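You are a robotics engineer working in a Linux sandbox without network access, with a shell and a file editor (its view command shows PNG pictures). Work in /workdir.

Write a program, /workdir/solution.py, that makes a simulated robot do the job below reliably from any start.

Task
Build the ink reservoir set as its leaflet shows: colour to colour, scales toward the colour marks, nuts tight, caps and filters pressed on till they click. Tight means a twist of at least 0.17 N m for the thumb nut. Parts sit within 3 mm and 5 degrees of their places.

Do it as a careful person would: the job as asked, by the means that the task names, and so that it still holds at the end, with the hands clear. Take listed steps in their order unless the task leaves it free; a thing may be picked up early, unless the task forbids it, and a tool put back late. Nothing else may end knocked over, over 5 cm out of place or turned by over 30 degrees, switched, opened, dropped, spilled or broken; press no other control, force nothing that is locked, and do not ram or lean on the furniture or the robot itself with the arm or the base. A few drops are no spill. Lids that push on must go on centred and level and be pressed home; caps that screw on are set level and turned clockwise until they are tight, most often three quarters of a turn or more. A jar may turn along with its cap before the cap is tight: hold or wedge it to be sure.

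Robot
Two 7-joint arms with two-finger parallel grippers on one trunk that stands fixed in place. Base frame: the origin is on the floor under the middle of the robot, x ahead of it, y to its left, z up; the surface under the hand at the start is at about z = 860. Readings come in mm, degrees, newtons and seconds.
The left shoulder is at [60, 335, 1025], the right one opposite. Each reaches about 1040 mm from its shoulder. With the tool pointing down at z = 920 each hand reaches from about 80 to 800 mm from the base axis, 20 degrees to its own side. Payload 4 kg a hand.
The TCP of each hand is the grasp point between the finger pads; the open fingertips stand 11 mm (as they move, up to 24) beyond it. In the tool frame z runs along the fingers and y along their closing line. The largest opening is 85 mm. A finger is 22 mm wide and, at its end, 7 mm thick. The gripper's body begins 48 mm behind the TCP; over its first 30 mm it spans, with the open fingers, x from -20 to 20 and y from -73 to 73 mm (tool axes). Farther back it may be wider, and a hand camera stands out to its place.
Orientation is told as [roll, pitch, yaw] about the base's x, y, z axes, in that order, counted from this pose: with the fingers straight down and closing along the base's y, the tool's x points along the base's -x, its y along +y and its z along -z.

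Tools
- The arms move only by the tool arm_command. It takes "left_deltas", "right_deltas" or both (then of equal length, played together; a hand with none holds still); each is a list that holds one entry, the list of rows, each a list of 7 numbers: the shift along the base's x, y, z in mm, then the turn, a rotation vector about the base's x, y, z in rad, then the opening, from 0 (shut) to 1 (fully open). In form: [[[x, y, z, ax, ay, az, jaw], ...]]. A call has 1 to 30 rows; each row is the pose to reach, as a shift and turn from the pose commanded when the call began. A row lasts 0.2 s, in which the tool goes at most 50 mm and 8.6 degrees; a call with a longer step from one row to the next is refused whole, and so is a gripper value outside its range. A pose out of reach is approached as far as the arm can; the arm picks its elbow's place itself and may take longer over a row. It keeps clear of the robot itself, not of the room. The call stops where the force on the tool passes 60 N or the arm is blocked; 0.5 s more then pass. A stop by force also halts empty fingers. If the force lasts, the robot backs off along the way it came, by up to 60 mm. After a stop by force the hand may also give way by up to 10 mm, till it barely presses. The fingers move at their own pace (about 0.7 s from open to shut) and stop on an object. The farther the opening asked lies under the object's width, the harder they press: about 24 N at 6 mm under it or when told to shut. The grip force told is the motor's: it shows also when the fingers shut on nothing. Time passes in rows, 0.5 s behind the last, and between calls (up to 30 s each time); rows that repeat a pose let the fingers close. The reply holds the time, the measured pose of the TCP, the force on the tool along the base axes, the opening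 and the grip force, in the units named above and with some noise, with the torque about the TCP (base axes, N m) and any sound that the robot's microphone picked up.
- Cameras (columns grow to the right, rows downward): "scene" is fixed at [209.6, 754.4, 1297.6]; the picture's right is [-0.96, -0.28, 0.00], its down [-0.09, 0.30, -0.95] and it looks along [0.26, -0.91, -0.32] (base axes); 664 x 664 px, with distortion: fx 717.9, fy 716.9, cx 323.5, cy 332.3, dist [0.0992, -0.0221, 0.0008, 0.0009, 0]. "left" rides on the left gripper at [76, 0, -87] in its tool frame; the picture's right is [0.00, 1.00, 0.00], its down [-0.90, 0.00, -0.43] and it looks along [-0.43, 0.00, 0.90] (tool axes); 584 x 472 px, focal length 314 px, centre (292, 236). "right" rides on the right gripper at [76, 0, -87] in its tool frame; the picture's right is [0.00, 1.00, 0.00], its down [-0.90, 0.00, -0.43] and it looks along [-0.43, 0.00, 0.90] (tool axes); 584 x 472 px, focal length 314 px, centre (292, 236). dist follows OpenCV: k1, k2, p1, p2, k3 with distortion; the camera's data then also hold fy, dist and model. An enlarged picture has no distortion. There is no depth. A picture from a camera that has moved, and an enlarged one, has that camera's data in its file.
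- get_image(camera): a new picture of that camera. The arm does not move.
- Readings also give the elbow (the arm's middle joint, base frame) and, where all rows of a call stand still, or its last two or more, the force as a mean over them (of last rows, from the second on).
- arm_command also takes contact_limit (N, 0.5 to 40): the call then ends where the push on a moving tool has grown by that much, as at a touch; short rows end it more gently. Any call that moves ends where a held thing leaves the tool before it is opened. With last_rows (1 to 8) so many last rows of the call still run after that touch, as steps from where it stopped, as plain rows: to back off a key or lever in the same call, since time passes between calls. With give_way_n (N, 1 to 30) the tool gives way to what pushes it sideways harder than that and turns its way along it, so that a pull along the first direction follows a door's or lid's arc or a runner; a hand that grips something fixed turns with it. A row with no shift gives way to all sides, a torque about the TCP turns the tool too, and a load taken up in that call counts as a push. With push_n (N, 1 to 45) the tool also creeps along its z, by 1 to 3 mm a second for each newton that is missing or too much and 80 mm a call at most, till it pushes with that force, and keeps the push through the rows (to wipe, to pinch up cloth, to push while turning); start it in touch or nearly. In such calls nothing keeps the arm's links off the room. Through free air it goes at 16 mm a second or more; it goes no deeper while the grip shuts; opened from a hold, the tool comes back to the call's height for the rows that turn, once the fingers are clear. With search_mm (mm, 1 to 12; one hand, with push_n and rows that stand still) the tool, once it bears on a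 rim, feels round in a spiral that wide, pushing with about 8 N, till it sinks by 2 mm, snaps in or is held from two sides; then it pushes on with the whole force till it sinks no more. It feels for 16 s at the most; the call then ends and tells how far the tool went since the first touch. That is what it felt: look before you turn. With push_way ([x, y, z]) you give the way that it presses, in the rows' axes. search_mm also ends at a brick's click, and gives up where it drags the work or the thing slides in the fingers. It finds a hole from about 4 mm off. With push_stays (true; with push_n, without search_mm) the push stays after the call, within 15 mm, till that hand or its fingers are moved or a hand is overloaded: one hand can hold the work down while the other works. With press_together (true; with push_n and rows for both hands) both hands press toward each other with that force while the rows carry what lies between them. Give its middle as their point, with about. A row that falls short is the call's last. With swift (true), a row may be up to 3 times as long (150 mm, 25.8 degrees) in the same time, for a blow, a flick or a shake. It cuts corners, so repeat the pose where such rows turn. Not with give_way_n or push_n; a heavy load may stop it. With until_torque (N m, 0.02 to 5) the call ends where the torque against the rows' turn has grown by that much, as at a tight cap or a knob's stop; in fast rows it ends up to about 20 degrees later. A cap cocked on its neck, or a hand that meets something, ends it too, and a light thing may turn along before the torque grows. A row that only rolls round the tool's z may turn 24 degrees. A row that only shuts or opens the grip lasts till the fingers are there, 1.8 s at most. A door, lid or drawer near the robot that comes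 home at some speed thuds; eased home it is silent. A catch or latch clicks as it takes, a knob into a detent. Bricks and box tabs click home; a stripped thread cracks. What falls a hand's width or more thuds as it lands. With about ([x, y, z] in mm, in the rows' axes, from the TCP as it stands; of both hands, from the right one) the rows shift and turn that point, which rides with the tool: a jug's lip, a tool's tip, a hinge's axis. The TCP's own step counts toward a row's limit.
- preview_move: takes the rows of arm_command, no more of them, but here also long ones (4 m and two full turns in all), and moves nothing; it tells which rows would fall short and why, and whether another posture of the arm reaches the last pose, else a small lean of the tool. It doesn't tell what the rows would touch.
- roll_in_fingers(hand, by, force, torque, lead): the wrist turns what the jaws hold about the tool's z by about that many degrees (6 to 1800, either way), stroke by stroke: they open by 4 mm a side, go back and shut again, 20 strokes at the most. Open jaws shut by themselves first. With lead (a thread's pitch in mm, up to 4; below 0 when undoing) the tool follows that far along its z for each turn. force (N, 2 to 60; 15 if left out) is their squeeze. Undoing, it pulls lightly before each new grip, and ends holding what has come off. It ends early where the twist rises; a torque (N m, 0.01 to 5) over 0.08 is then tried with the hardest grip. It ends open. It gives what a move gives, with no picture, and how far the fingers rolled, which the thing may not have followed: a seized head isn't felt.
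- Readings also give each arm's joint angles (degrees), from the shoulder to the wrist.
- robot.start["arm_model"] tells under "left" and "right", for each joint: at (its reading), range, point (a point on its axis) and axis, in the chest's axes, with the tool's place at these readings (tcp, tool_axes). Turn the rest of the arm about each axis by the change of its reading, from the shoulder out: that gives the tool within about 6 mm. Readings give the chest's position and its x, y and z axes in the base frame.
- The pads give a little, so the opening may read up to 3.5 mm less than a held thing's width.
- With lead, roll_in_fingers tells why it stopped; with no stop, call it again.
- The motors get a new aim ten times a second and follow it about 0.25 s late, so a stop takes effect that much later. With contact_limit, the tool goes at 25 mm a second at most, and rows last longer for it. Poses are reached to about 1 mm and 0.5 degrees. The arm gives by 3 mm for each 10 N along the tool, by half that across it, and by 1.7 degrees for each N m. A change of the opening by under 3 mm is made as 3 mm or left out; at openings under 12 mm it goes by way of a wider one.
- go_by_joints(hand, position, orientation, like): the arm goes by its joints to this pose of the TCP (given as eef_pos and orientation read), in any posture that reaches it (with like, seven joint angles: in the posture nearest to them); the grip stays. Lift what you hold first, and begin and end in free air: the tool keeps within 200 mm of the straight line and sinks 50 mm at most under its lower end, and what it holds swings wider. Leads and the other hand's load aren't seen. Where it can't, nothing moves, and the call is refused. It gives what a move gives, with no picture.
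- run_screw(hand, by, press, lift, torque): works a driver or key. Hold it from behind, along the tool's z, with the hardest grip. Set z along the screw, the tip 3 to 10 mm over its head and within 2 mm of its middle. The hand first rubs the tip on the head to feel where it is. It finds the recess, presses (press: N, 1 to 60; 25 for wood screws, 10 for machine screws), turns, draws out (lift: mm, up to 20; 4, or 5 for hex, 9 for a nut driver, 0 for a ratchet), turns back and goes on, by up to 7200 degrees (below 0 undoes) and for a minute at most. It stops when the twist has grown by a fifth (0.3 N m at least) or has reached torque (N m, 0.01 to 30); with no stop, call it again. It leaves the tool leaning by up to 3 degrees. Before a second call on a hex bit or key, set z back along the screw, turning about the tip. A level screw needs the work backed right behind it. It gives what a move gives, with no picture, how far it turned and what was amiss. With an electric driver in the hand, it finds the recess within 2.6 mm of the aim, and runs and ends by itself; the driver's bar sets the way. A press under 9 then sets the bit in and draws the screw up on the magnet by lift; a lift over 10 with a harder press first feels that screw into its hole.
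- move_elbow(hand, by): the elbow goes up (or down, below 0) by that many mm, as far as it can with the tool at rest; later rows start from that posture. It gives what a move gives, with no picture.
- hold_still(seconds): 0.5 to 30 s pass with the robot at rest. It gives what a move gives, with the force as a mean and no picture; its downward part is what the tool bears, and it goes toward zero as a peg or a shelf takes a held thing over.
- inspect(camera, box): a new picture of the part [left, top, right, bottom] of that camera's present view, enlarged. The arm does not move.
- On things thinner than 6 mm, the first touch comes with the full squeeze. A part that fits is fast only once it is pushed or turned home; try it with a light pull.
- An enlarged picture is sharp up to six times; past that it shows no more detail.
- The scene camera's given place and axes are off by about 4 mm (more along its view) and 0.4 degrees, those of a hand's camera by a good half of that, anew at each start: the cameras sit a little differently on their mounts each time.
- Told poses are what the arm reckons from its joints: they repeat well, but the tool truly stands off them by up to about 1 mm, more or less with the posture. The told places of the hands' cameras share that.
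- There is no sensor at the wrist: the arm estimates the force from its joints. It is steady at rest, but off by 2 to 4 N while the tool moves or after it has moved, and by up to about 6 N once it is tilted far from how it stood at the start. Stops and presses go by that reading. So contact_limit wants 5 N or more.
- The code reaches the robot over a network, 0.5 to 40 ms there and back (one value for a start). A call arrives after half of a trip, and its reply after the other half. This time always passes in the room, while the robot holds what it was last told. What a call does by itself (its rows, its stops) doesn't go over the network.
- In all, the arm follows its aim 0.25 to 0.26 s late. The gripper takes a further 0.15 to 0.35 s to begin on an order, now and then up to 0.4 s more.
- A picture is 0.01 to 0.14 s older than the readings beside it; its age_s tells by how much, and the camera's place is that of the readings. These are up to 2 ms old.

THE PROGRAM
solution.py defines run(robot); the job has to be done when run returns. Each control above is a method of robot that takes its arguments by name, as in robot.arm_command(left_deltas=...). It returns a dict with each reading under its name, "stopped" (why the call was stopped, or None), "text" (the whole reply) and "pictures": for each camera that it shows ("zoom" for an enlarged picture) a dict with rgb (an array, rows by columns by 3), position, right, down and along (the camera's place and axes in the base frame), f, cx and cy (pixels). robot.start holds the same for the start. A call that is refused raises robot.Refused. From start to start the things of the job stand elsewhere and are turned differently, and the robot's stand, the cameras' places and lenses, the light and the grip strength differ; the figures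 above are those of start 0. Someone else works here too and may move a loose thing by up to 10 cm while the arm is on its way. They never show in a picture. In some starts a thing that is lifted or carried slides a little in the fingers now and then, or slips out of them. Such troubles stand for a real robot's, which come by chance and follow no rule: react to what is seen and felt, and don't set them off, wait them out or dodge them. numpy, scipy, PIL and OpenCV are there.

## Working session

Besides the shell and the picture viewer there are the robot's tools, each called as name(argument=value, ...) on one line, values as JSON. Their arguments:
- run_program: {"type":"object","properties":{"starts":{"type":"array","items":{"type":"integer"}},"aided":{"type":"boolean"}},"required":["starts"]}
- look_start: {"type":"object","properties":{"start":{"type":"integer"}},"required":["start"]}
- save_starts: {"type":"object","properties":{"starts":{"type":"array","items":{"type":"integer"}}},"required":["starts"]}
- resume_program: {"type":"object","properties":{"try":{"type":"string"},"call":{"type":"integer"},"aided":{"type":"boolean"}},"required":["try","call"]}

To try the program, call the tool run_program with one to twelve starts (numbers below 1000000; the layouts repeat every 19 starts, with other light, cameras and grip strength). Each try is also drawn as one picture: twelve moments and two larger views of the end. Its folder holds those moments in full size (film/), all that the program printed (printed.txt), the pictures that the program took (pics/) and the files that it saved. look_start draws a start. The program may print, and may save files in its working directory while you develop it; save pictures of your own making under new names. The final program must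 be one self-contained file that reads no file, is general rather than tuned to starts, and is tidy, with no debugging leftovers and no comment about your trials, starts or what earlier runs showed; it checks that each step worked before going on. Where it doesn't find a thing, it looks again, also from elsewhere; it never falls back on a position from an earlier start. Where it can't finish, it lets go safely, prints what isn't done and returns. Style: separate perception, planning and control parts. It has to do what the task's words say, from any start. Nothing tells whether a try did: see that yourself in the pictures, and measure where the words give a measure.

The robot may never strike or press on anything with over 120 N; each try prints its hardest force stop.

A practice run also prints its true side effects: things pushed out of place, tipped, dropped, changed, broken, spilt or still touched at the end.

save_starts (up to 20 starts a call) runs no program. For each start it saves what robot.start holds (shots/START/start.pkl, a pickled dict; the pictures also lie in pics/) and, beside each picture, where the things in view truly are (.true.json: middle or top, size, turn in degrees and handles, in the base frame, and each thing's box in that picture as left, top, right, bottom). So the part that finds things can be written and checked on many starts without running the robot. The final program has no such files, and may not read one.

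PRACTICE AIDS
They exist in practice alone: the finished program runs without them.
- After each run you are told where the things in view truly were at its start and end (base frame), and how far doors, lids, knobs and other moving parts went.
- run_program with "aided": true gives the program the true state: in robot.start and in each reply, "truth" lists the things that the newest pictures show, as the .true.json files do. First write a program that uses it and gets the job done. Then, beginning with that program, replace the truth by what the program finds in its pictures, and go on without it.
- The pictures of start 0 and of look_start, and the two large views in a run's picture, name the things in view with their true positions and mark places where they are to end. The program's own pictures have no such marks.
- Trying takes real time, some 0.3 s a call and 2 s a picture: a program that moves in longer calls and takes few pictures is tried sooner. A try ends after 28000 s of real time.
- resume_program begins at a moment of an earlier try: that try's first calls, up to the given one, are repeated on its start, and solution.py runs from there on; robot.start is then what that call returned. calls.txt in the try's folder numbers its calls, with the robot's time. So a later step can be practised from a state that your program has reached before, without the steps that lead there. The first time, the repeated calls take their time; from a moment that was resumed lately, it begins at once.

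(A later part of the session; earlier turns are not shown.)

```bash
cd /workdir; cat src/40_planning.py
```

```text
# ======================================================================================
# Planning: reach, clearance, routes and grips
# ======================================================================================

SIDES = {"left": 1, "right": -1}
DOWN = np.diag([-1.0, 1, -1, 1])
UPPER_ARM, FOREARM, WRIST_TO_TOOL = 421.0, 314.0, 310.0
FAR = 60.0


def tool_pose(place, yaw, tilt=0.0, roll=0.0):
    """Fingers down, turned by `yaw`; a positive tilt leans them toward the camera's side."""
    return frame(place, yaw, roll, tilt) @ DOWN


Posture = namedtuple("Posture", "spare yaw")


def posture(side, pose):
    """How much reach the arm has to spare at this pose, and the tool's yaw as the wrist winds it."""
    sign, along = SIDES[side], pose[:3, 2]
    wrist = pose[:3, 3] - WRIST_TO_TOOL * along
    stretch = wrist - [60, 335 * sign, 1025]
    length = np.linalg.norm(stretch)
    way = stretch / length
    ahead = min((length ** 2 + UPPER_ARM ** 2 - FOREARM ** 2) / (2 * length), UPPER_ARM)
    elbow = ahead * way + np.sqrt(UPPER_ARM ** 2 - ahead ** 2) * unit(UP - way * way[2])
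    forearm = stretch - elbow
    bend = angle_between(forearm, along)
    hinge = np.cross(forearm, along)
    wound = np.degrees(np.arctan2(-hinge @ pose[:3, 0], hinge @ pose[:3, 1])) % 360
    spare = min(727 - length, length - 280, wrist[0] - 200, elbow[:2] @ unit(stretch[:2]) - 25,
                2 * min(bend - 14, 112 - bend, wound - 12, 348 - wound))
    expected = heading(stretch) + wound - (0 if sign > 0 else 360)
    return Posture(spare, expected + wrapped(heading(pose[:3, 1]) - 90 - expected))


def coordinates(side, pose):
    """A pose as place, yaw, tilt and roll, in which straight lines are routes that the wrist can follow."""
    _, roll, tilt = Rotation.from_matrix((pose @ DOWN)[:3, :3]).as_euler("ZXY", degrees=True)
    return np.array([*pose[:3, 3], posture(side, pose).yaw, tilt, roll])


def pose_at(point):
    return tool_pose(point[:3], *point[3:])


Cloud = namedtuple("Cloud", "points centre radius padding")


def cloud(shape, spacing, padding=0.0):
    points = np.unique(shape.skin(spacing, ends=True)[0].round(2), axis=0)
    centre = (points.min(0) + points.max(0)) / 2
    return Cloud(points, centre, np.linalg.norm(points - centre, axis=1).max(), padding)


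@lru_cache(None)
def hand_clouds(opening):
    fingers = finger_shape(opening)
    return (cloud(fingers[[0, 1]], 3.5), cloud(fingers[[4, 5]], 3.5), cloud(fingers[[2, 3, 6, 7]], 8, 2),
            cloud(wrist_shape()[[0, 1, 3, 4, 5, 6]], 12, 5), cloud(wrist_shape()[[2]], 25, 12))


def clearance(clouds, pose, obstacles, enough=FAR):
    least = enough
    for points, centre, radius, padding in clouds:
        close = obstacles.near(moved(pose, centre), radius + padding + least)
        if len(close.half):
            least = min(least, close.distance(moved(pose, points)).min() - padding)
    return least


class Router:
    """Finds ways for one hand, with what it holds, from a start. Both ends are left and reached vertically."""

    def __init__(self, side, start, clouds, scenery):
        self.side, self.clouds, self.scenery = side, clouds, scenery
        self.start = coordinates(side, start)
        self.least_spare = min(posture(side, start).spare, 0) - 4

    def _free(self, start, end, obstacles, margin):
        way = end - start
        turn = np.abs(way[3:]).sum()
        for share in np.linspace(0.05, 1, int(np.linalg.norm(way[:3]) / 40 + turn / 10) + 2):
            if posture(self.side, pose_at(start + way * share)).spare < self.least_spare:
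                return False
        sweep = np.linalg.norm(way[:3]) + 130 * np.radians(turn) + 1e-6
        share = 0.0
        while True:
            room = clearance(self.clouds, pose_at(start + way * min(share, 1)), obstacles)
            if room < margin or share >= 1:
                return room >= margin
            share += max(room - margin, 4) / sweep

    def _exits(self, point, obstacles, margin):
        """Points straight above this one from which the hand may travel."""
        found = []
        for lift in range(0, 200, 8):
            above = point + np.r_[0, 0, lift, 0, 0, 0]
            pose = pose_at(above)
            if lift and posture(self.side, pose).spare < self.least_spare:
                break
            if clearance(self.clouds, pose, obstacles) >= margin + 1 and (not found or above[2] - found[-1][2] > 30):
                found.append(above)
        return found[:4]

    def _detours(self, start, end):
        yield []
        inward = np.r_[unit(np.array([60, 335 * SIDES[self.side]]) - (start + end)[:2] / 2), 0, 0, 0, 0]
        forward = np.r_[-1.0, 0, 0, 0, 0, 0]
        for way, distance, lift in product((inward, forward), (70, 140, 220), (0, 60, 120)):
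            offset = way * distance + np.r_[0, 0, lift, 0, 0, 0]
            yield [(start + end) / 2 + offset]
            yield [start + offset, end + offset]

    def route(self, goal, stay_high=False):
        """The waypoints to the goal, or None."""
        start, goal = self.start, coordinates(self.side, goal)
        levels = [(self.scenery.blanket, 12)] if stay_high else []
        for blanket, margin in levels + [(self.scenery.low_blanket, 14), (self.scenery.low_blanket, 6)]:
            obstacles = self.scenery.things + self.scenery.ground + blanket
            ends = product(self._exits(start, obstacles, margin), self._exits(goal, obstacles, margin))
            paths = [[first, *detour, last] for first, last in ends for detour in self._detours(first, last)]
            paths.sort(key=lambda path: 30 * len(path) + np.linalg.norm(
                np.diff([start, *path, goal], axis=0)[:, :3], axis=1).sum())
            known = {}
            for path in paths:
                for a, b in zip(path, path[1:]):
                    key = a.tobytes() + b.tobytes()
                    if key not in known:
                        known[key] = self._free(a, b, obstacles, margin)
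                    if not known[key]:
                        break
                else:
                    legs = zip([start, *path], [*path, goal])
                    return [end for begin, end in legs if np.abs(end - begin).max() > 0.5] or [goal]
        return None


def viewpoints(side, point, scenery, yaws=None, distance=260.0, avoid=()):
    """Tool poses from which the hand's camera sees the point, best first; `avoid` lists eyes used before."""
    obstacles = scenery.things + scenery.blanket
    yaws = SIDES[side] * np.arange(-15, 300, 30) if yaws is None else yaws
    options = []
    for yaw, tilt, (right, down), farther in product(
            yaws, (-20, -10, 0, 12, 25, 38), ((0, -0.25), (-0.4, -0.25), (0.4, -0.25), (0, -0.5), (0, 0.05)), (0, 50)):
        pose = tool_pose((0, 0, 0), yaw, tilt)
        camera = pose @ CAMERA_MOUNT
        ray = camera[:3, :3] @ unit(np.array([right, down, 1]))
        eye = point - ray * (distance + farther)
        pose = shifted(pose, eye - camera[:3, 3])
        if posture(side, pose).spare > 15:
            repeated = sum(max(45 - angle_between(eye - point, used - point), 0) for used in avoid)
            cost = abs(angle_between(-ray, UP) - 20) + 25 * np.hypot(right, down + 0.25) + farther / 6 + repeated
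            options.append((cost + 0.1 * abs(tilt), pose, eye))
    for _, pose, eye in sorted(options, key=lambda option: option[0]):
        if (clearance(hand_clouds(85), pose, obstacles, 15) >= 14
                and not scenery.things.hides((point + 22 * unit(eye - point))[None], eye)[0]):
            yield pose


Grip = namedtuple("Grip", "side held width")
Transfer = namedtuple("Transfer", "cost grip pick place")


def openings(width):
    """How wide the fingers come to a part of this width, and how wide they leave it."""
    return int(width + (11 if width > 30 else 9)), int(width + 8)


def hover_height(kind):
    return kind.entry + 9


def stance_cost(side, pose, widths, rise, scenery, slack=0.0):
    """What it costs to stand at this pose with these openings and to rise from it; None if it can't be."""
    spare = min(posture(side, shifted(pose, UP * lift)).spare for lift in (0, rise))
    if spare < 3 - 3 * slack:
        return None
    narrow, wide = hand_clouds(int(min(widths))), hand_clouds(int(max(widths)))
    if clearance(narrow, pose, scenery.ground, 3) < 1.7 - slack:
        return None
    room = 7.0
    for clouds, lift in [(wide, 0), (narrow, 0)] + [(wide, lift) for lift in np.arange(8, rise + 8, 8)]:
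        room = clearance(clouds, shifted(pose, UP * lift), scenery.things, room)
        if room < 1.2 - slack:
            return None
    return 12 * (1 / room - 1 / 7) + 0.08 * max(25 - spare, 0)


def view_cost(pose, target, things):
    """A charge on poses from which the camera sees little of the surroundings of `target`."""
    eye = moved(pose, CAMERA_MOUNT[:3, 3])
    points = target + _circle(8, 0) * 8
    return 3 * things.hides(points + 3 * unit(eye - points), eye).mean()


def grip_styles(part):
    """The ways to take the part as (cost, tilt against its axis, shift along the pad, cover), best first."""
    kind, leaning = part.kind, lean(part.pose)
    if leaning < 40:
        tilts = {0: 0.2, 10: 0, 18: 1, -10: 1.2, 26: 2.5, -18: 2.8, 35: 5}
    else:
        costs = {135: 0, 125: 1, 145: 1, 180: 6} if leaning > 135 else {45: 0, 35: 1, 55: 1, 90: 6}
        tilts = {sign * tilt: cost for tilt, cost in costs.items() for sign in (-1, 1)}
    shifts = (0, -3, 3, -6, 6) if kind.round else (0,)
    return sorted((cost + 0.1 * shift ** 2 + 12 * (1 - cover / kind.covers[0]) ** 1.5, tilt, shift, cover)
                  for (tilt, cost), shift, cover in product(tilts.items(), shifts, kind.covers))


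def grip_spins(part):
    """The turns about the part's axis at which the fingers may close on it, with its width there."""
    kind = part.kind
    if not kind.round:
        return [(spin, width) for spin, width in zip((0, 90, 180, 270), kind.size[1::-1] * 2) if width < 70]
    if 40 <= lean(part.pose) <= 135:
        level = heading(part.pose[2, :3])
        return [(level, kind.size[0]), (level + 180, kind.size[0])]
    return [(spin - heading(part.pose[:3, 0]), kind.size[0]) for spin in range(0, 360, 15)]


def grip_frame(kind, spin, tilt, shift, cover, width):
    """The tool's pose in the part's frame."""
    crossing = kind.band[1] - cover if abs(tilt) < 90 else kind.band[0] + cover
    beyond = 0.28 * min(kind.size[:2]) if abs(tilt) == 90 else 0
    return tool_pose(UP * crossing, spin, tilt) @ frame((-shift, 0, beyond - fingertip(width)))


def best_place(part, grip, places, scenery, slack=0.0):
    """The cheapest (cost, tool pose) among the places for a part held so, or None."""
    rise, options = hover_height(part.kind), []
    for extra, pose in places(grip):
        cost = stance_cost(grip.side, pose, (grip.width, openings(grip.width)[1]), rise, scenery, slack)
        if cost is not None:
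            target = moved(pose @ grip.held, UP * part.kind.entry)
            options.append((cost + extra + view_cost(shifted(pose, UP * rise), target, scenery.things), pose))
    return min(options, key=lambda option: option[0], default=None)


def pick_rise(part, pick, width):
    """How far above its grip the hand stands when the fingertips are well over the part."""
    lowest = min(moved(pick, [x, 0, fingertip(width)])[2] for x in (-11, 11))
    top = np.concatenate(part.shape.at(part.pose).corners())[:, 2].max()
    return top + 10 - lowest


def pick_cost(part, side, pick, width, scenery, slack=0.0):
    if angle_between(pick[:3, 2], -UP) > 60 or abs(pick[2, 1]) > 0.4:
        return None
    rise = pick_rise(part, pick, width)
    cost = stance_cost(side, pick, (width, openings(width)[0]), rise, scenery, slack)
    if cost is None:
        return None
    top = moved(part.pose, UP * part.kind.size[2])
    return cost + view_cost(shifted(pick, UP * rise), top, scenery.things)


def transfers(part, places, scenery, preferred_side):
    """Ways to take the part and set it at one of the places, cheapest first.

    `places(grip)` gives (extra cost, tool pose) for a part held so.
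    """
    kind, waiting = part.kind, []
    for style_cost, tilt, shift, cover in grip_styles(part):
        waiting.sort(key=lambda transfer: transfer.cost)
        while waiting and waiting[0].cost <= style_cost + 1.5:
            yield waiting.pop(0)
        for side in SIDES:
            found, place = [], False
            for spin, width in grip_spins(part):
                taken = grip_frame(kind, spin, tilt, shift, cover, width)
                grip = Grip(side, inverse(frame(yaw=-spin * kind.round) @ taken), width)
                cost = pick_cost(part, side, part.pose @ taken, width, scenery)
                if cost is None:
                    continue
                if place is False or not kind.round:
                    place = best_place(part, grip, places, scenery)
                if place:
                    winding = abs(posture(side, part.pose @ taken).yaw - posture(side, place[1]).yaw)
                    cost += style_cost + place[0] + winding / 300 + 0.5 * (side != preferred_side)
                    found.append(Transfer(cost, grip, part.pose @ taken, place[1]))
                elif kind.round:
                    break
            waiting += sorted(found, key=lambda transfer: transfer.cost)[:3]
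    yield from sorted(waiting, key=lambda transfer: transfer.cost)


def displacement(kind, before, after):
    """The motion from one pose of a part to another, leaving out any turn of it that makes no difference."""
    if kind.round or kind.reversible:
        turns = np.arange(0, 360, 1 if kind.round else 180)
        local = before[:3, :3].T @ after[:3, :3]
        best = -np.degrees(np.arctan2(local[1, 0] - local[0, 1], local[0, 0] + local[1, 1]))
        after = after @ frame(yaw=turns[np.argmin(np.abs(wrapped(turns - best)))])
    return after @ inverse(before)


def difference(kind, before, after):
    """How far any point of a part lies from where it lay."""
    corners = moved(before, np.array(list(product((-0.5, 0.5), (-0.5, 0.5), (0, 1)))) * kind.size)
    return np.linalg.norm(moved(displacement(kind, before, after), corners) - corners, axis=1).max()


def seat_places(kind, seat):
    """The tool poses that put a held part on its seat."""
    spins = range(0, 360, 15) if kind.round else (0, 180) if kind.reversible else (0,)
    return lambda grip: [(0.0, seat @ frame(yaw=spin) @ inverse(grip.held)) for spin in spins]


def can_be_righted(pose):
    """Whether some arm could take a part that lies so at the slant needed to turn it up."""
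    way = heading(pose[:3, 2]) if lean(pose) < 135 else 90
    grips = [tool_pose(pose[:3, 3] + 40 * UP, way + back, tilt) for back, tilt in ((0, -45), (180, 45))]
    return any(posture(side, grip).spare > 15 for side in SIDES for grip in grips)


def resting_places(part, spots, scenery):
    """The tool poses that set a held part down at one of the spots, as near to upright as the grip allows."""
    def places(grip):
        closing = grip.held[1, :3]
        for quarters in (0, 1, -1, 2):
            turned = nudge(np.r_[0, 0, 0, 90 * quarters * np.round(closing)])
            if angle_between((turned @ inverse(grip.held))[:3, 2], -UP) < 62:
                break
        corners = np.concatenate(part.shape.at(turned).corners())
        foot = np.r_[corners[:, :2].mean(0), corners[:, 2].min()]
        for (rank, spot), spin in product(enumerate(spots), range(0, 360, 30)):
            resting = spot @ frame(yaw=spin) @ frame(-foot) @ turned
            pose = resting @ inverse(grip.held)
            gap = max(1.8 - clearance(hand_clouds(int(grip.width)), pose, scenery.ground, 2), 0)
            roomy = scenery.things.distance(moved(resting, part.shape.skin(10, ends=True)[0])).min() > 12
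            if gap < 12 and roomy and (not quarters or can_be_righted(resting)):
                unturned = abs(wrapped(spin)) / 45 if part.kind is BAR else 0
                yield 0.5 * rank + gap + unturned, shifted(pose, UP * gap)
    return places


def pressing_grips(kind):
    """Grips of no width, which put the shut fingertips on the middle of a part's top."""
    for side, tilt in product(SIDES, (0, 10, -10, 20, -20)):
        on_top = tool_pose(UP * kind.size[2], 0, tilt) @ frame((-11 * np.sign(tilt), 0, -fingertip(0)))
        yield abs(tilt) / 3, Grip(side, inverse(on_top), 0)


Stroke = namedtuple("Stroke", "side held start arc")


def screw_strokes(seat, scenery, preferred_side):
    """Ways to turn a nut that ends on this seat: a grip, the turn it starts at and the arc it covers."""
    spins, options = np.arange(-345, 360, 15), []
    width = NUT.size[0]
    for side, (tilt, cost) in product(SIDES, {0: 0, 10: 2, -10: 2.5, 18: 4, -18: 4.5, 25: 7}.items()):
        held = inverse(grip_frame(NUT, 0, tilt, 0, 11 - 11 * np.tan(np.radians(abs(tilt))), width))
        run = []
        for spin in spins:
            pose = seat @ frame(yaw=spin) @ inverse(held)
            arm = posture(side, pose)
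            fits = (abs(arm.yaw - spin) < 90 and arm.spare > 10
                    and stance_cost(side, pose, (width, openings(width)[0]), THREAD + 16, scenery) is not None)
            run = (run + [(spin, arm.spare)])[-11:] if fits else []
            if len(run) > 3:
                arc = run[-1][0] - run[0][0]
                tight = 0.05 * max(40 - min(spare for _, spare in run), 0)
                options.append((cost + 300 / arc + tight + 0.3 * (side != preferred_side), Stroke(side, held, spin, arc)))
    return [stroke for _, stroke in sorted(options, key=lambda option: option[0])]
```

```bash
cd /workdir; cat src/50_control.py src/60_bench.py
```

```text
# ======================================================================================
# Control: one arm with its fingers and its camera
# ======================================================================================

class Trouble(Exception):
    """A step did not go as planned."""


class Arm:
    def __init__(self, robot, side):
        self.robot, self.side = robot, side
        self.opening = FULL_OPENING
        self.mount = np.eye(4)          # the camera's error on its mount
        self.bias = np.zeros(3)         # brings this arm's readings into line with the other's
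        self.gains = np.ones(3, np.float32)
        self.clicks = 0
        self._read(robot.start)

    @property
    def eye(self):
        return moved(self.pose, CAMERA_MOUNT[:3, 3])

    def _read(self, reply):
        self.pose = frame(reply[f"{self.side}_eef_pos"] + self.bias)
        self.pose[:3, :3] = Rotation.from_euler("xyz", reply[f"{self.side}_orientation"], degrees=True).as_matrix()
        self.pose = self.pose @ DOWN
        self.width, self.grip_force = reply[f"{self.side}_grip_width"], reply[f"{self.side}_grip_force"]
        self.joints = reply[f"{self.side}_joint angles"]
        heard = [line for line in reply["text"].splitlines() if line.startswith("heard")]
        self.clicks += any("snap" in line or "click" in line for line in heard)

    def _command(self, steps, **options):
        """Runs rows of shifts and rotation vectors; returns why they were stopped, if they were."""
        rows = [[*map(float, step), self.opening / FULL_OPENING] for step in steps]
        try:
            reply = self.robot.arm_command(**{f"{self.side}_deltas": [rows]}, **options)
        except self.robot.Refused as refusal:
            raise Trouble(f"the {self.side} arm refused a move: {refusal}") from refusal
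        self._read(reply)
        return reply["stopped"]

    @staticmethod
    def _step(start, end):
        return np.r_[end[:3, 3] - start[:3, 3], Rotation.from_matrix(end[:3, :3] @ start[:3, :3].T).as_rotvec()]

    def error(self, goal):
        """Millimetres and degrees between the tool and this pose."""
        step = self._step(self.pose, goal)
        return np.linalg.norm(step[:3]), np.degrees(np.linalg.norm(step[3:]))

    def _move(self, steps):
        stopped = self._command(steps)
        if stopped:
            raise Trouble(f"the {self.side} arm was {stopped}")

    def follow(self, waypoints, pace=38.0):
        """Goes through the waypoints (as `coordinates` gives them), coming to rest at each."""
        for goal in waypoints:
            count = np.inf
            while count > 24:
                start = coordinates(self.side, self.pose)
                way = goal - start
                count = int(max(np.linalg.norm(way[:3]) / pace, np.abs(way[3:]).sum() / 7.5)) + 1
                poses = [pose_at(start + way * i / count) for i in range(1, (count if count <= 24 else 18) + 1)]
                self._move([self._step(self.pose, pose) for pose in poses])
                if max(self.error(poses[-1])) > 5:
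                    self.settle(poses[-1])

    def unwind(self, like):
        """Brings joints that have wound far round back toward these angles, with the tool where it is."""
        if np.abs(np.subtract(self.joints, like))[[0, 2, 4]].max() > 100:
            turn = Rotation.from_matrix((self.pose @ DOWN)[:3, :3]).as_euler("xyz", degrees=True)
            try:
                self._read(self.robot.go_by_joints(hand=self.side, position=list(self.pose[:3, 3] - self.bias),
                                                   orientation=list(turn), like=list(like)))
            except self.robot.Refused as refusal:
                print(f"The {self.side} arm stays as it is: {refusal}")

    def settle(self, goal, tolerance=0.45):
        """Closes in on a nearby pose in free air."""
        for _ in range(3):
            distance, angle = self.error(goal)
            if distance < tolerance and angle < 0.8 * tolerance:
                return
            count = int(max(distance / 15, angle / 5)) + 1
            if count > 12:
                break
            step = self._step(self.pose, goal)
            self._move([step * min(i / count, 1) for i in range(1, count + 2)])
        if max(self.error(goal)) > 3:
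            raise Trouble(f"the {self.side} arm does not reach its place")

    def rise(self, height):
        count = int(abs(height) / 12) + 1
        self._move([[0, 0, height * i / count, 0, 0, 0] for i in range(1, count + 1)])

    def lower(self, level, limit):
        """Goes straight down to this height or to a touch of `limit` newtons; returns the height left."""
        for attempt in range(4):
            before = self.pose[2, 3]
            count = int(np.clip((before - level) / 2.5, 2, 30))
            stopped = self._command([[0, 0, (level - before) * i / count, 0, 0, 0] for i in range(1, count + 1)],
                                    contact_limit=limit)
            if not stopped or self.pose[2, 3] < level + 2.5 or (attempt and before - self.pose[2, 3] < 1):
                break
        return self.pose[2, 3] - level

    def push(self, force, seconds=1.2, search=None):
        """Presses straight down, feeling round for the hole if `search` gives a width."""
        options = {"search_mm": search} if search else {}
        self._command([np.zeros(6)] * int(seconds / 0.2), push_n=force, push_way=[0, 0, -1], **options)

    def twist(self, centre, angle, sink=0.0, pace=8.0, **options):
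        """Turns about the vertical through `centre` (clockwise below 0); returns whether it was stopped."""
        count = int(abs(angle) / pace) + 1
        poses = [frame(centre - UP * sink * share, angle * share) @ frame(-centre) @ self.pose
                 for share in np.arange(1, count + 1) / count]
        return self._command([self._step(self.pose, pose) for pose in poses], **options)

    def wait(self):
        return self._command([np.zeros(6)])

    def set_fingers(self, opening):
        if opening != self.opening:
            self.opening = opening
            if self.wait():     # a stop halts the fingers
                self.wait()

    def picture(self, point=None, radius=None):
        """The camera's whole view, or an enlargement that spans `radius` millimetres round the point."""
        if point is None:
            reply = self.robot.get_image(camera=self.side)
        else:
            whole = View(np.zeros((*CAMERA_SIZE[::-1], 0)), self.pose @ CAMERA_MOUNT @ self.mount,
                         CAMERA_FOCAL, CAMERA_SIZE / 2)
            half = CAMERA_SIZE / 2 * np.clip(radius * whole.scale(point) / (CAMERA_SIZE[1] / 2), 1 / 6, 1)
            middle = np.clip(whole.project(point), half, CAMERA_SIZE - half)
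            reply = self.robot.inspect(camera=self.side, box=[int(round(v)) for v in (*middle - half, *middle + half)])
        return self.view(reply["pictures"][self.side if point is None else "zoom"])

    def view(self, picture):
        camera = frame(picture["position"] + self.bias)
        camera[:3, :3] = Rotation.from_matrix(np.transpose([picture[k] for k in ("right", "down", "along")])).as_matrix()
        image = cv2.GaussianBlur(picture["rgb"].astype(np.float32), (0, 0), 0.7) * self.gains
        fingers = finger_shape(int(round(max(self.width, 0)))).at(camera @ inverse(CAMERA_MOUNT))
        return View(image, camera @ self.mount, picture["f"], (picture["cx"] - 0.5, picture["cy"] - 0.5), fingers)

# ======================================================================================
# Control: both arms at the bench, and looking about
# ======================================================================================

PARKED_JOINTS = {"left": [38, 18, 20, 84, -6, 80, 90], "right": [-38, 18, -20, 84, 6, 80, 90]}


class Bench:
    """Moves the arms safely and keeps the picture of the world up to date."""

    def __init__(self, robot):
        self.arms = {side: Arm(robot, side) for side in SIDES}
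        self.arm = self.arms["right"]
        self.parked = set()
        self.last_seen = {}
        self.world = World(frame((600, 0, TABLE_HEIGHT - TABLE_TOP)))

    # ---- moving ----

    def route(self, side, start, goal, opening, part=None, held=None):
        """A way for the hand, empty or holding the part; None if there is none."""
        load = (cloud(part.shape.at(held), 6),) if part else ()
        router = Router(side, start, hand_clouds(int(max(opening, 0))) + load, self.world.scenery(without=[part]))
        return router.route(goal, stay_high=not part)

    def travel(self, arm, goal):
        route = self.route(arm.side, arm.pose, goal, arm.width)
        if route is None:
            raise Trouble(f"there is no way for the {arm.side} hand")
        arm.follow(route)

    def park(self, side):
        if side not in self.parked:
            self.travel(self.arms[side], tool_pose((440, 520 * SIDES[side], 1080), 110 * SIDES[side]))
            self.arms[side].unwind(PARKED_JOINTS[side])
            self.parked.add(side)

    def use(self, side):
        """The arm of this side, with the other one out of its way."""
        self.park("left" if side == "right" else "right")
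        self.parked.discard(side)
        self.arm = self.arms[side]
        return self.arm

    def sides_for(self, point):
        return sorted(SIDES, key=lambda side: -SIDES[side] * point[1] - 120 * (side == self.arm.side))

    def stand_to_see(self, point, sides=None, **wishes):
        """Brings a camera to where it sees the point; returns its arm, or None."""
        for side in sides or self.sides_for(point):
            arm = self.arms[side]
            for pose in islice(viewpoints(side, point, self.world.scenery(), **wishes), 4):
                route = self.route(side, arm.pose, pose, arm.width)
                if route:
                    self.use(side).follow(route)
                    arm.set_fingers(FULL_OPENING)
                    arm.wait()
                    return arm
        return None

    # ---- getting to know the carrier and the cameras ----

    def find_carrier(self):
        best = best_of(*(find_carrier(arm.picture()) for arm in self.arms.values()))
        for x, y in product((600, 500, 700), (0, -120, 120)):
            if best.score <= LIKELY and self.stand_to_see(np.array([x, y, TABLE_HEIGHT]), distance=330):
                best = best_of(best, find_carrier(self.arm.picture()))
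        if best.score <= LIKELY:
            raise Trouble("the carrier is not to be found")
        self.world = World(best.pose)

    def calibrate(self, side):
        """Finds the camera's place on its mount and its colour cast; returns the carrier's pose as it sees it."""
        sign, carrier, fits = SIDES[side], self.world.carrier, []
        point = moved(carrier, (0, 25 * sign, 10))
        for yaw in (0, 90, 180, 265):
            if self.stand_to_see(point, [side], yaws=sign * (yaw + np.array([0, 15, -15, 30])), distance=235):
                fit = refit_carrier(self.arm.picture(point, 95), carrier)
                fits += [fit] if fit.support > 0.3 else []
        if len(fits) < 2:
            raise Trouble(f"the {side} camera does not see the carrier well")
        self.arm.gains = grey_gains(fits)
        self.arm.mount, carrier = calibrate_mount(fits)
        return carrier

    def read_marks(self):
        """Notes which ink belongs in which bay."""
        votes, eyes, carrier = 0, [], self.world.carrier
        for side in self.sides_for(carrier[:3, 3]) * 2:
            yaws = SIDES[side] * np.array([0, 15, 30, 330])
            if self.stand_to_see(moved(carrier, (-60, 0, 0)), [side], yaws=yaws, avoid=eyes):
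                eyes.append(self.arm.eye)
                votes = votes + read_marks(self.arm.picture(moved(carrier, (-30, 0, 8)), 90), carrier)
                bays, inks = linear_sum_assignment(-votes)
                if np.sort(votes[bays, inks])[1] > 0.4:
                    self.world.bays = {INKS[ink]: BAYS[bay] for bay, ink in zip(bays, inks)}
                    return
        raise Trouble("the colour marks cannot be read")

    def get_to_know(self):
        self.find_carrier()
        self.world = World(self.calibrate("left"))
        self.arms["right"].bias = (self.world.carrier - self.calibrate("right"))[:3, 3] * [1, 1, 0]
        self.arm.wait()
        self.read_marks()
        self.survey(self.world.parts, laps=2, everywhere=True)

    # ---- keeping track of the parts ----

    def close_look(self, part):
        view = self.arm.picture(part.middle, 0.6 * max(part.kind.size) + 20)
        return look_at(view, part, part.middle, self.world)

    def check(self, part, strict=True):
        """Looks closely at a loose part. One that does not show is forgotten, if `strict` or if seen only once."""
        look = self.close_look(part)
        earlier = [old for old in part.looks if angle_between(old.view.eye - part.middle, look.view.eye - part.middle) > 12]
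        for looks in ([[look, *earlier[:2]]] if earlier else []) + [[look]]:
            sighting = track(looks, part, self.world)
            if sighting.score > (SURE if len(looks) > 1 or not strict else LIKELY):
                part.pose, part.looks = sighting.pose, tuple(looks)
                return True
        if strict or len(part.looks) < 2:
            part.forget()
        return False

    def worth_a_look(self, part, view):
        """Whether this view would tell more of a loose part than those before."""
        distance = np.linalg.norm(view.eye - part.middle)
        if distance > 380 or not view.contains(part.middle, 35) or not is_exposed(view, part, self.world):
            return False
        nearest = min((np.linalg.norm(look.view.eye - part.middle) for look in part.looks), default=1e3)
        angles = [angle_between(look.view.eye - part.middle, view.eye - part.middle) for look in part.looks]
        return distance < 0.6 * nearest or (len(angles) == 1 and angles[0] > 20)

    def look_around(self, threshold=SURE, margin=100):
        """From where the hand stands, notices loose parts that have moved and finds missing ones."""
        world, view = self.world, self.arm.picture()
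        look = Look(view, view.on_level(view.centre, world.carrier[2, 3]), 0.1)
        for part in world.loose():
            absent = looks_absent(look, part, world)
            if absent or self.worth_a_look(part, view):
                self.check(part, strict=absent)
        for large, paints in product((True, False), PAINT_GROUPS):
            tried = []
            for point in unexplained(look, world, paints, large, margin):
                wanted = [part for part in world.missing() if part.kind is not BAR and (part.kind is RESERVOIR) == large
                          and (part.paint in paints or (part.kind is FILTER and "white" in paints))]
                if not wanted or len(tried) > 5:
                    break
                if all(np.linalg.norm(point - other) > 20 for other in tried) and world.things().distance(point[None]) > -1:
                    tried.append(point)
                    self.identify(point, wanted, large, threshold)

    def identify(self, point, wanted, large, threshold):
        """Looks closely at a blob and notes the wanted part that it turns out to be."""
        view, found = self.arm.picture(point, 85 if large else 36), []
        distinct = {(part.kind, part.paint): part for part in wanted}.values()
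        looks = {part: [look_at(view, part, point, self.world)] for part in distinct}
        for usual in (True, False):
            found += [(locate(looks[part], part, view.project(point), 30 if large else 13, self.world, usual), part)
                      for part in distinct]
            sighting, part = max(found, key=lambda entry: entry[0].rank)
            if sighting.score > (SURE if large else 0.7):
                break
        sighting = settled(looks[part], part, sighting, self.world)
        if sighting.score > threshold:
            part.pose, part.looks = sighting.pose, tuple(looks[part])

    def find_bar(self, bar):
        world, eyes = self.world, []
        rests = moved(world.tray, (BAR_RESTS_X, 0, BAR_RESTS_TOP + 4))
        around = list(product((0, -50, 50, -100, 100, 150), (0, -50, 50, -100, 100)))
        for offsets, usual in (([(0, 0)], True), (around, True), (around, False)):
            if self.stand_to_see(rests, distance=280 if len(offsets) == 1 else 340, avoid=eyes):
                eyes.append(self.arm.eye)
                view = self.arm.picture(rests, 130) if len(offsets) == 1 else self.arm.picture()
                looks = [look_at(view, bar, rests, world)]
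                best = best_of(*(locate(looks, bar, view.project(rests + [x, y, 0]), 32, world, usual) for x, y in offsets))
                if best.score > SURE:
                    bar.pose, bar.looks = settled(looks, bar, best, world).pose, tuple(looks)
                    return

    def survey(self, wanted, near=None, laps=4, everywhere=False):
        """Looks over the bench from one place after another until the wanted parts are found."""
        world = self.world
        for bar in world.of_kind(BAR):
            if bar in wanted and bar.pose is None:
                self.find_bar(bar)
        points = [moved(world.tray, (x, y, 0)) for x, y in
                  ((-120, -200), (20, -200), (-140, 0), (20, 0), (-120, 190), (20, 190))]
        if near is not None:
            points = [near, near] + sorted(points, key=lambda point: np.linalg.norm(point - near))
        eyes = {point.tobytes(): [] for point in points}
        for lap, point in product(range(laps), points):
            if all(part.pose is not None or part.kind is BAR for part in wanted) and (lap or not everywhere):
                return
            if self.stand_to_see(point, avoid=eyes[point.tobytes()]):
                eyes[point.tobytes()].append(self.arm.eye)
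                self.look_around(np.interp(lap, (0, 3), (SURE, LIKELY)), 20 if everywhere and not lap else 130)
```

```bash
cd /workdir; cat src/70_job.py; cat dev/hook.py dev/mk.sh dev/lg.sh
```

```text
# ======================================================================================
# The job: handling the parts, and the leaflet's steps
# ======================================================================================

class Handler(Bench):
    """Takes parts, carries them and sets them down."""

    def plan(self, part, places):
        """The cheapest transfer of the part to one of the places that has routes, or None."""
        for plan in islice(transfers(part, places, self.world.scenery(without=[part]), self.arm.side), 12):
            side, held, width = plan.grip
            over_pick = shifted(plan.pick, UP * pick_rise(part, plan.pick, width))
            over_place = shifted(plan.place, UP * hover_height(part.kind))
            if (self.route(side, self.arms[side].pose, over_pick, openings(width)[0])
                    and self.route(side, plan.pick, over_place, width, part, held)):
                return plan
        return None

    def approach(self, part, plan):
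        """Goes over the part and looks at it; returns the grip's pose, or None if the plan no longer suits."""
        arm, width, before = self.use(plan.grip.side), plan.grip.width, part.pose
        self.open_for(arm, openings(width)[0])
        self.travel(arm, shifted(plan.pick, UP * pick_rise(part, plan.pick, width)))
        arm.set_fingers(openings(width)[0])
        arm.wait()
        if self.check(part):
            seen = part.pose
            self.look_around()
            part.pose = seen
        else:
            self.look_around()
        if part.pose is None or difference(part.kind, before, part.pose) > 5:
            return None
        pick = displacement(part.kind, before, part.pose) @ plan.pick
        fits = pick_cost(part, arm.side, pick, width, self.world.scenery(without=[part]), slack=0.7) is not None
        return pick if fits else None

    @staticmethod
    def open_for(arm, opening):
        if opening < arm.opening:
            arm.set_fingers(opening)

    def take(self, part, grip, pick):
        """Comes straight down on the part, shuts the fingers and lifts it a little."""
        arm, rise = self.arm, pick_rise(part, pick, grip.width)
        arm.settle(shifted(pick, UP * rise))
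        if arm.lower(pick[2, 3], 10) > 1.5:
            arm.rise(pick[2, 3] + rise - arm.pose[2, 3])
            raise Trouble(f"the fingers met something beside the {part}")
        arm.set_fingers(part.kind.squeeze)
        arm.wait()
        part.forget()
        part.grip = grip
        if not self.holds(part):
            arm.set_fingers(openings(grip.width)[0])
            arm.rise(rise)
            part.forget()
            raise Trouble(f"the fingers did not get the {part} right")

    def holds(self, part):
        return -4 < self.arm.width - part.grip.width < 2.5 and self.arm.grip_force > 1.5

    def see_held(self, part):
        """The held part's pose in the tool's frame."""
        arm, held = self.arm, part.grip.held
        if not self.holds(part):
            raise Trouble(f"the {part} has slipped in the fingers")
        middle = moved(arm.pose @ held, UP * part.kind.size[2] / 2)
        sighting = fit_held(arm.picture(middle, 0.5 * max(part.kind.size) + 14), part, arm.pose, arm.width)
        return sighting.pose if sighting.score > LIKELY else held

    def carry(self, part, place, places):
        """Carries the held part to just over its place, minding slips; returns the part's pose when placed."""
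        arm, goal = self.arm, place @ part.grip.held
        for _ in range(6):
            over = shifted(place, UP * hover_height(part.kind))
            route = self.route(arm.side, arm.pose, over, part.grip.width, part, part.grip.held)
            if route is None:
                raise Trouble(f"there is no way to carry the {part}")
            planned = part.grip.held
            for waypoint in route:
                arm.follow([waypoint], 26)
                part.grip = part.grip._replace(held=self.see_held(part))
                if difference(part.kind, planned, part.grip.held) > 2.5:
                    break
            else:
                return goal
            choice = best_place(part, part.grip, places, self.world.scenery(), slack=0.5)
            if choice is None:
                raise Trouble(f"the {part} has slid too far in the fingers")
            place, goal = choice[1], choice[1] @ part.grip.held
        raise Trouble(f"the {part} keeps sliding in the fingers")

    def let_go(self, part):
        """Opens the fingers and rises; the part stays where it is."""
        arm = self.arm
        pose, width = arm.pose @ part.grip.held, part.grip.width
        arm.set_fingers(openings(width)[1])
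        part.forget()
        part.pose = pose
        arm.rise(pick_rise(part, arm.pose, width))
        arm.wait()

    def table_places(self, part):
        return resting_places(part, self.world.spare_spots(), self.world.scenery(without=[part]))

    def put_down(self, part, place=None):
        """Sets the held part down on the table."""
        places = self.table_places(part)
        if place is None:
            choice = best_place(part, part.grip, places, self.world.scenery(), slack=0.5)
            if choice is None:
                raise Trouble(f"there is no room to put the {part} down")
            place = choice[1]
        place = self.carry(part, place, places) @ inverse(part.grip.held)
        self.arm.lower(place[2, 3] - 0.5, 6)
        self.let_go(part)
        self.check(part)

    def set_aside(self, part):
        """Moves a loose part to a free spot, nearer to upright if it is not; returns whether there was a way."""
        plan = self.plan(part, self.table_places(part))
        pick = self.approach(part, plan) if plan else None
        if pick is not None:
            self.take(part, plan.grip, pick)
            self.put_down(part, plan.place)
        return plan is not None

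    def free(self, part):
        """Makes a part that cannot go straight to its seat easier to take."""
        neighbours = [(other.shape.at(other.pose).distance(part.middle[None])[0], index, other)
                      for index, other in enumerate(self.world.loose()) if other is not part]
        for other in [part] + [other for gap, _, other in sorted(neighbours) if gap < max(part.kind.size) + 60]:
            if self.set_aside(other):
                return
        self.look_again(part)
        raise Trouble(f"there is no way to take the {part}")

    def look_again(self, part):
        if self.stand_to_see(part.middle, avoid=[look.view.eye for look in part.looks], distance=220):
            self.look_around()
            if part.pose is not None:
                self.check(part)

    def recover(self):
        """Frees the hand after a step that failed."""
        arm = self.arm
        for part in self.world.parts:
            if part.grip and arm.width > 4 and arm.grip_force > 1.5:
                self.put_down(part)
            elif part.grip:
                part.forget()
                self.last_seen[part] = np.r_[arm.pose[:2, 3], self.world.carrier[2, 3]]


class Builder(Handler):
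    """Goes through the leaflet."""

    STAGES = ((SEAL, INKS), (RESERVOIR, INKS), (BAR, (0,)), (NUT, (0, 1)), (CAP, INKS), (FILTER, INKS))
    ATTEMPTS = 30

    def __init__(self, robot):
        super().__init__(robot)
        self.attempts = Counter()

    def candidates(self, kind, slot):
        """The parts that may go to this slot; if one is there already, that one alone."""
        parts = [part for part in self.world.of_kind(kind) if part.paint == slot or part.paint not in INKS]
        return [part for part in parts if part.slot == slot] or [part for part in parts if not part.fitted]

    def undone(self):
        """For each stage in turn, its kind and the slots still to be done."""
        stages = [(kind, [slot for slot in slots if not any(part.fast for part in self.candidates(kind, slot))])
                  for kind, slots in self.STAGES]
        return [(kind, slots) for kind, slots in stages if slots]

    def build(self):
        while self.undone():
            kind, slots = self.undone()[0]
            self.attempts[kind] += 1
            if self.attempts[kind] > self.ATTEMPTS:
                raise Trouble(f"a {kind.name} will not go to its place")
            try:
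                self.recover()
                self.advance(kind, slots)
            except Trouble as trouble:
                print(f"Trying again: {trouble}.")

    def choose(self, kind, slots):
        """The part and slot to do next, with the transfer if there is one."""
        def pairs():
            return [(part, slot) for slot in slots for part in self.candidates(kind, slot) if part.pose is not None]

        if not pairs():
            wanted = self.candidates(kind, slots[0])[0]
            self.survey([wanted], self.last_seen.get(wanted))
        if not pairs():
            raise Trouble(f"a {kind.name} is not to be found")
        for part, slot in pairs():
            if self.sits(part, slot):
                return part, slot, None
        options = []
        for part, slot in sorted(pairs(), key=lambda pair: self.attempts[pair[0]]):
            if all(part is not tried for _, tried, _, _ in options):
                places = seat_places(kind, self.world.seat(kind, slot))
                plan = self.plan(part, places) if lean(part.pose) < 40 else None
                options.append(((plan.cost if plan else 1e3) + 3 * self.attempts[part], part, slot, plan))
                if options[-1][0] < (6 if kind.round else 1.5):
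                    break
        return min(options, key=lambda option: option[0])[1:]

    def advance(self, kind, slots):
        """Fits one more part of this kind, or clears the way for that."""
        part, slot, plan = self.choose(kind, slots)
        self.attempts[part] += 1
        self.last_seen[part] = part.middle
        if not self.sits(part, slot):
            if plan is None:
                return self.free(part)
            pick = self.approach(part, plan)
            if pick is None:
                return
            self.take(part, plan.grip, pick)
            self.insert(part, slot, self.carry(part, plan.place, seat_places(kind, self.world.seat(kind, slot))))
        part.slot = slot
        if kind is NUT:
            self.tighten(part)
        elif kind.clicks and not part.fast:
            self.press(part)
        part.fast = True

    def sits(self, part, slot):
        """Whether the part is on its seat, home or not."""
        error = inverse(self.world.seat(part.kind, slot)) @ part.pose
        play = THREAD if part.kind is NUT else 0
        error[2, 3] -= np.clip(error[2, 3], -play, 0)
        return difference(part.kind, np.eye(4), error) < 3

    def align(self, part, slot):
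        """Looks at what the part goes on; returns the motion by which that lies off its noted place."""
        arm, world = self.arm, self.world
        seat = world.seat(part.kind, slot)
        owner = world.reservoir(slot) if part.kind in (CAP, FILTER) else None
        shape, pose = (owner.shape, owner.pose) if owner else (carrier_shape(), world.carrier)
        others = world.things(without=[owner or "carrier"]) + part.shape.at(arm.pose @ part.grip.held)
        view = arm.picture(moved(seat, UP * part.kind.entry), 45 if owner or part.kind is NUT else 75).among(others)
        fit = fit_shape([view], shape, pose, (1.5, 1.5, 0.1, 0, 0, 0.1))
        if fit.support < 0.25:
            return np.eye(4)
        if owner:
            owner.pose = fit.pose
        else:
            world.move_carrier(fit.pose)
        return fit.pose @ inverse(pose)

    def insert(self, part, slot, goal):
        """Sets the held part on its seat from just above it, and lets go."""
        arm, kind = self.arm, part.kind
        for _ in range(3):
            goal = self.align(part, slot) @ goal
            place = goal @ inverse(part.grip.held)
            arm.settle(shifted(place, UP * (kind.entry + 4)))
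            clicks, level = arm.clicks, place[2, 3]
            if arm.lower(level - 0.5, min(kind.push, 10)) > 3:
                arm.push(kind.push, search=2 if kind is NUT else 3)
            if arm.pose[2, 3] < level + 2.5:
                if kind.clicks and arm.clicks == clicks:
                    arm.push(kind.push, 2)
                self.let_go(part)
                part.fast = kind.clicks and arm.clicks > clicks
                return self.confirm(part, slot)
            arm.rise(level + hover_height(kind) - arm.pose[2, 3])
            arm.wait()
            part.grip = part.grip._replace(held=self.see_held(part))
        raise Trouble(f"the {part} does not go on")

    def confirm(self, part, slot):
        """Checks by eye that the part is on its seat."""
        seat, eyes = self.world.seat(part.kind, slot), []
        expected = displacement(part.kind, part.pose, seat) @ part.pose if part.pose is not None else seat
        for _ in range(3):
            part.pose = expected
            sighting = see_seated(self.close_look(part), part)
            if sighting.score > LIKELY:
                part.pose = sighting.pose
                if self.sits(part, slot):
                    return
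            eyes.append(self.arm.eye)
            self.stand_to_see(moved(seat, UP * part.kind.size[2]), avoid=eyes, distance=200)
        self.last_seen[part], part.slot, part.fast = part.middle, None, False
        self.check(part)
        raise Trouble(f"the {part} is not on its seat")

    def press(self, part):
        """Presses a cap or a filter home with the shut fingertips."""
        scenery, options = self.world.scenery(without=[part]), []
        for cost, grip in pressing_grips(part.kind):
            choice = best_place(part, grip, seat_places(part.kind, part.pose), scenery)
            options += [(cost + choice[0] + (grip.side != self.arm.side), grip.side, choice[1])] if choice else []
        if not options:
            raise Trouble(f"the {part} cannot be pressed")
        _, side, pose = min(options, key=lambda option: option[0])
        arm = self.use(side)
        arm.set_fingers(0.0)
        self.travel(arm, shifted(pose, UP * 15))
        arm.settle(shifted(pose, UP * 8))
        touched = arm.lower(pose[2, 3] - 4, 8) > 0.5
        if touched:
            arm.push(FIRM_PUSH, 3)
        arm.rise(25)
        arm.set_fingers(openings(part.kind.size[0])[0])
        self.confirm(part, part.slot)
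        if not touched:
            raise Trouble(f"the fingertips missed the {part}")

    def tighten(self, nut):
        """Runs a nut down its stud stroke by stroke until it holds against the twist."""
        seat = self.world.seat(NUT, nut.slot) @ frame(-UP * THREAD)
        sink = lambda: nut.pose[2, 3] - seat[2, 3]
        stroke = next(iter(screw_strokes(seat, self.world.scenery(without=[nut]), self.arm.side)), None)
        if stroke is None:
            raise Trouble("the nut cannot be reached")
        arm, wide = self.use(stroke.side), openings(NUT.size[0])[1]
        start = lambda: frame(nut.pose[:3, 3], heading(seat[:3, 0]) + stroke.start) @ inverse(stroke.held)
        arm.set_fingers(wide)
        self.travel(arm, shifted(start(), UP * 22))
        arm.wait()
        nut.pose = frame(see_seated(self.close_look(nut), nut).pose[:3, 3])
        arm.settle(shifted(start(), UP * 20))
        if arm.lower(start()[2, 3], 10) > 1.5:
            raise Trouble("the fingers met something beside the nut")
        turned = 0
        while turned < 360 * (THREAD + 4):
            arm.set_fingers(0.0)
            slow = sink() < 1.2
            options = {"until_torque": 0.2} if slow else {}
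            drop = min(stroke.arc / 360, max(sink(), 0))
            stopped = arm.twist(nut.pose[:3, 3], -stroke.arc, drop, 4 if slow else 8, **options)
            nut.pose, turned = shifted(nut.pose, -UP * drop), turned + stroke.arc
            arm.set_fingers(wide)
            if stopped:
                break
            arm.twist(nut.pose[:3, 3], stroke.arc)
            arm.settle(start())
        arm.rise(22)
        arm.wait()
        self.confirm(nut, nut.slot)

    def finish(self):
        for side in SIDES:
            try:
                self.recover()
                self.park(side)
            except Trouble as trouble:
                print(f"Could not withdraw: {trouble}.")


def run(robot):
    builder = Builder(robot)
    try:
        builder.get_to_know()
        builder.build()
    except Trouble as trouble:
        print(f"Giving up: {trouble}.")
    builder.finish()
    for kind, slots in builder.undone():
        print(f"Not done: {len(slots)} x {kind.name}.")
import pickle,time,traceback,functools,builtins,os
LOG=open('log.txt','w'); T0=time.time(); NOW=[0.,0]; TRUTH={}; RECS=[]; STACK=[]; STATE={}; JOINTS=[]
def log(*a): builtins.print('%4d %4.0f'%(NOW[1],NOW[0]),'  '*len(STACK),*a,file=LOG,flush=True)
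def print(*a):
    log('PRINT',*a)
    if not str(a[0]).startswith('Trying'): builtins.print(*a)
def fmt(v):
    if isinstance(v,Sighting): return 'S%.2f %s'%(v.score,fmt(v.pose))
    if isinstance(v,Fit): return 'F%.2f %s'%(v.support,fmt(v.pose))
    if isinstance(v,Transfer): return 'T%.1f %s held%s pick%s place%s'%(v.cost,v.grip.side,fmt(v.grip.held),coordinates(v.grip.side,v.pick).round().astype(int).tolist(),coordinates(v.grip.side,v.place).round().astype(int).tolist())
    if isinstance(v,np.ndarray) and v.shape==(4,4): return '%s^%.1f'%(v[:3,3].round(1).tolist(),min(lean(v),180-lean(v)))
    if isinstance(v,np.ndarray): return str(v.round(1).tolist())
    if isinstance(v,(float,np.floating)): return '%.1f'%v
    if isinstance(v,str): return v[:50]
    if isinstance(v,Kind): return v.name
    if isinstance(v,(Part,str,int,bool,np.bool_)) or v is None: return str(v)
    if isinstance(v,(list,tuple)) and len(v)<4 and not hasattr(v,'_fields'): return '['+','.join(map(fmt,v))+']'
    return '.'
class Spy:
    def __init__(s,r): s.r=r; s.start=r.start; s.Refused=r.Refused
    def __getattr__(s,n):
        f=getattr(s.r,n)
        def g(**k):
            reply=f(**k); NOW[1]+=1; NOW[0]=reply.get('time_s',NOW[0]); STATE['reply']=reply
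            if reply.get('truth'): STATE['truth']=reply['truth']
            for sd in SIDES:
                if sd+'_joint angles' in reply and sd+'_deltas' in k:
                    j=reply[sd+'_joint angles']; JOINTS.append((NOW[1],sd,j,reply[sd+'_eef_pos'],reply[sd+'_orientation']))
            for l in reply['text'].splitlines():
                if l.startswith('heard') or 'short' in l or 'reach' in l: log('TXT',l[:160])
            if reply.get('stopped') and 'changed by as much' not in reply['stopped']: log('STOP',reply['stopped'].split('; the comm')[0][:140])
            return reply
        return g
def terr(part,pose=None):
    pose=part.pose if pose is None else pose
    ts=[t for t in STATE.get('truth',[]) if t['name']==str(part)]
    if pose is None or not ts: return ''
    c=np.concatenate(part.shape.at(pose).corners()); m=(c.min(0)+c.max(0))/2
    t=min(ts,key=lambda t:np.linalg.norm(m-t['centre'])); e=m-t['centre']
    return 'err%s tilt%s%s'%(e.round(1).tolist(),t['tilt'],' BAD' if np.abs(e).max()>3.2 else '')
def wrap(owner,name,enter=False,after=None):
    f=getattr(owner,name) if owner else globals()[name]
    def g(*a,**k):
        t=time.time(); args=' '.join(x for x in map(fmt,a[:2] if name in('fit_held','identify') else a) if x!='.')
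        if enter: log('>',name,args)
        STACK.append(name)
        try: r=f(*a,**k)
        finally: STACK.pop()
        extra=after(a,r) if after else ''
        if not enter: log(name,args,'->',fmt(r),extra,'(%.1fs)'%(time.time()-t) if time.time()-t>3 else '')
        return r
    setattr(owner,name,g) if owner else globals().__setitem__(name,g)
for n in 'advance put_down set_aside free survey tighten press'.split(): wrap(Builder,n,True)
wrap(Builder,'plan'); wrap(Builder,'align'); wrap(Builder,'calibrate')
wrap(Builder,'check',after=lambda a,r:'%s n%d %s #%d'%(fmt(a[1].pose),len(a[1].looks),terr(a[1]),len(RECS)-1))
wrap(Builder,'identify',after=lambda a,r:' '.join('%s %s %s'%(p,fmt(p.pose),terr(p)) for p in a[2] if p.pose is not None)+' #%d'%(len(RECS)-1))
wrap(None,'fit_held',after=lambda a,r:'%s w%.1f #%d'%(terr(a[1],a[2]@r.pose),STATE['B'].arm.width,len(RECS)-1))
wrap(None,'see_seated',after=lambda a,r:'%s #%d'%(terr(a[1],r.pose),len(RECS)-1))
for n in 'lower push twist'.split(): wrap(Arm,n,after=lambda a,r:'at%s w%.1f F%s T%s'%(fmt(a[0].pose),a[0].width,STATE['reply'][a[0].side+'_wrist_force'][2],STATE['reply'][a[0].side+'_ft_torque'][2]))
_pic=Arm.picture
def pic(self,*a):
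    v=_pic(self,*a); B=STATE['B']
    im=cv2.imencode('.jpg',np.clip(v.image/self.gains,0,255).round().astype(np.uint8)[:,:,::-1],[cv2.IMWRITE_JPEG_QUALITY,96,cv2.IMWRITE_JPEG_SAMPLING_FACTOR,cv2.IMWRITE_JPEG_SAMPLING_FACTOR_444])[1]
    RECS.append(dict(side=self.side,args=a,jpg=im,gains=self.gains,camera=v.camera,focal=v.focal,centre=v.centre,tool=self.pose,width=self.width,stack=list(STACK),truth=STATE.get('truth'),call=NOW[1],
        carrier=B.world.carrier,tray=B.world.tray,bays=B.world.bays,parts=[(p.pose,p.grip and tuple(p.grip),p.slot,p.fast) for p in B.world.parts])); return v
Arm.picture=pic
_init=Builder.__init__
def init(self,robot): STATE['B']=self; _init(self,robot)
Builder.__init__=init
_run=run
def run(robot):
    try: _run(Spy(robot))
    except Exception: log(traceback.format_exc()); builtins.print('CRASH',traceback.format_exc()[-600:])
    log('END real %.0f s'%(time.time()-T0))
    pickle.dump(JOINTS,open('joints.pkl','wb'))
    log('JOINTS',[(sd,np.array([j[2] for j in JOINTS if j[1]==sd]+[[0]*7]).min(0).round().tolist(),np.array([j[2] for j in JOINTS if j[1]==sd]+[[0]*7]).max(0).round().tolist()) for sd in SIDES])
    pickle.dump(RECS,open('log.pkl','wb'))
#!/bin/bash
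# usage: mk.sh [hook]
cd /workdir
python3 - "$@" <<'PY'
import sys,glob
src='\n\n'.join(open(f).read().strip('\n')+'\n' for f in sorted(glob.glob('src/*.py')))
if len(sys.argv)>1: src+='\n\n'+open('dev/'+sys.argv[1]+'.py').read()
open('solution.py','w').write(src); compile(src,'solution.py','exec')
PY
#!/bin/bash
# lg.sh run [from [to]] : condensed log
f=$(ls -d /workdir/runs/$(printf %03d $1)_*)/log.txt
awk -v a=${2:-0} -v b=${3:-99999} '($1>=a && $1<=b) || $1 !~ /^[0-9]+$/' $f | grep -Ev "(identify|check|fit_held|see_seated) .*->" --color=never > /tmp/_a; 
awk -v a=${2:-0} -v b=${3:-99999} '($1>=a && $1<=b) || $1 !~ /^[0-9]+$/' $f | awk '!/(identify|check|fit_held|see_seated|align|calibrate) / || /BAD|S0\.[0-4]|False None/' | sed -E 's/^ *([0-9]+) +[0-9]+ +/\1 /; s/held\[[^]]*\]\^//; s/\.0([],^ ])/\1/g; s/, /,/g' | cut -c1-170
```

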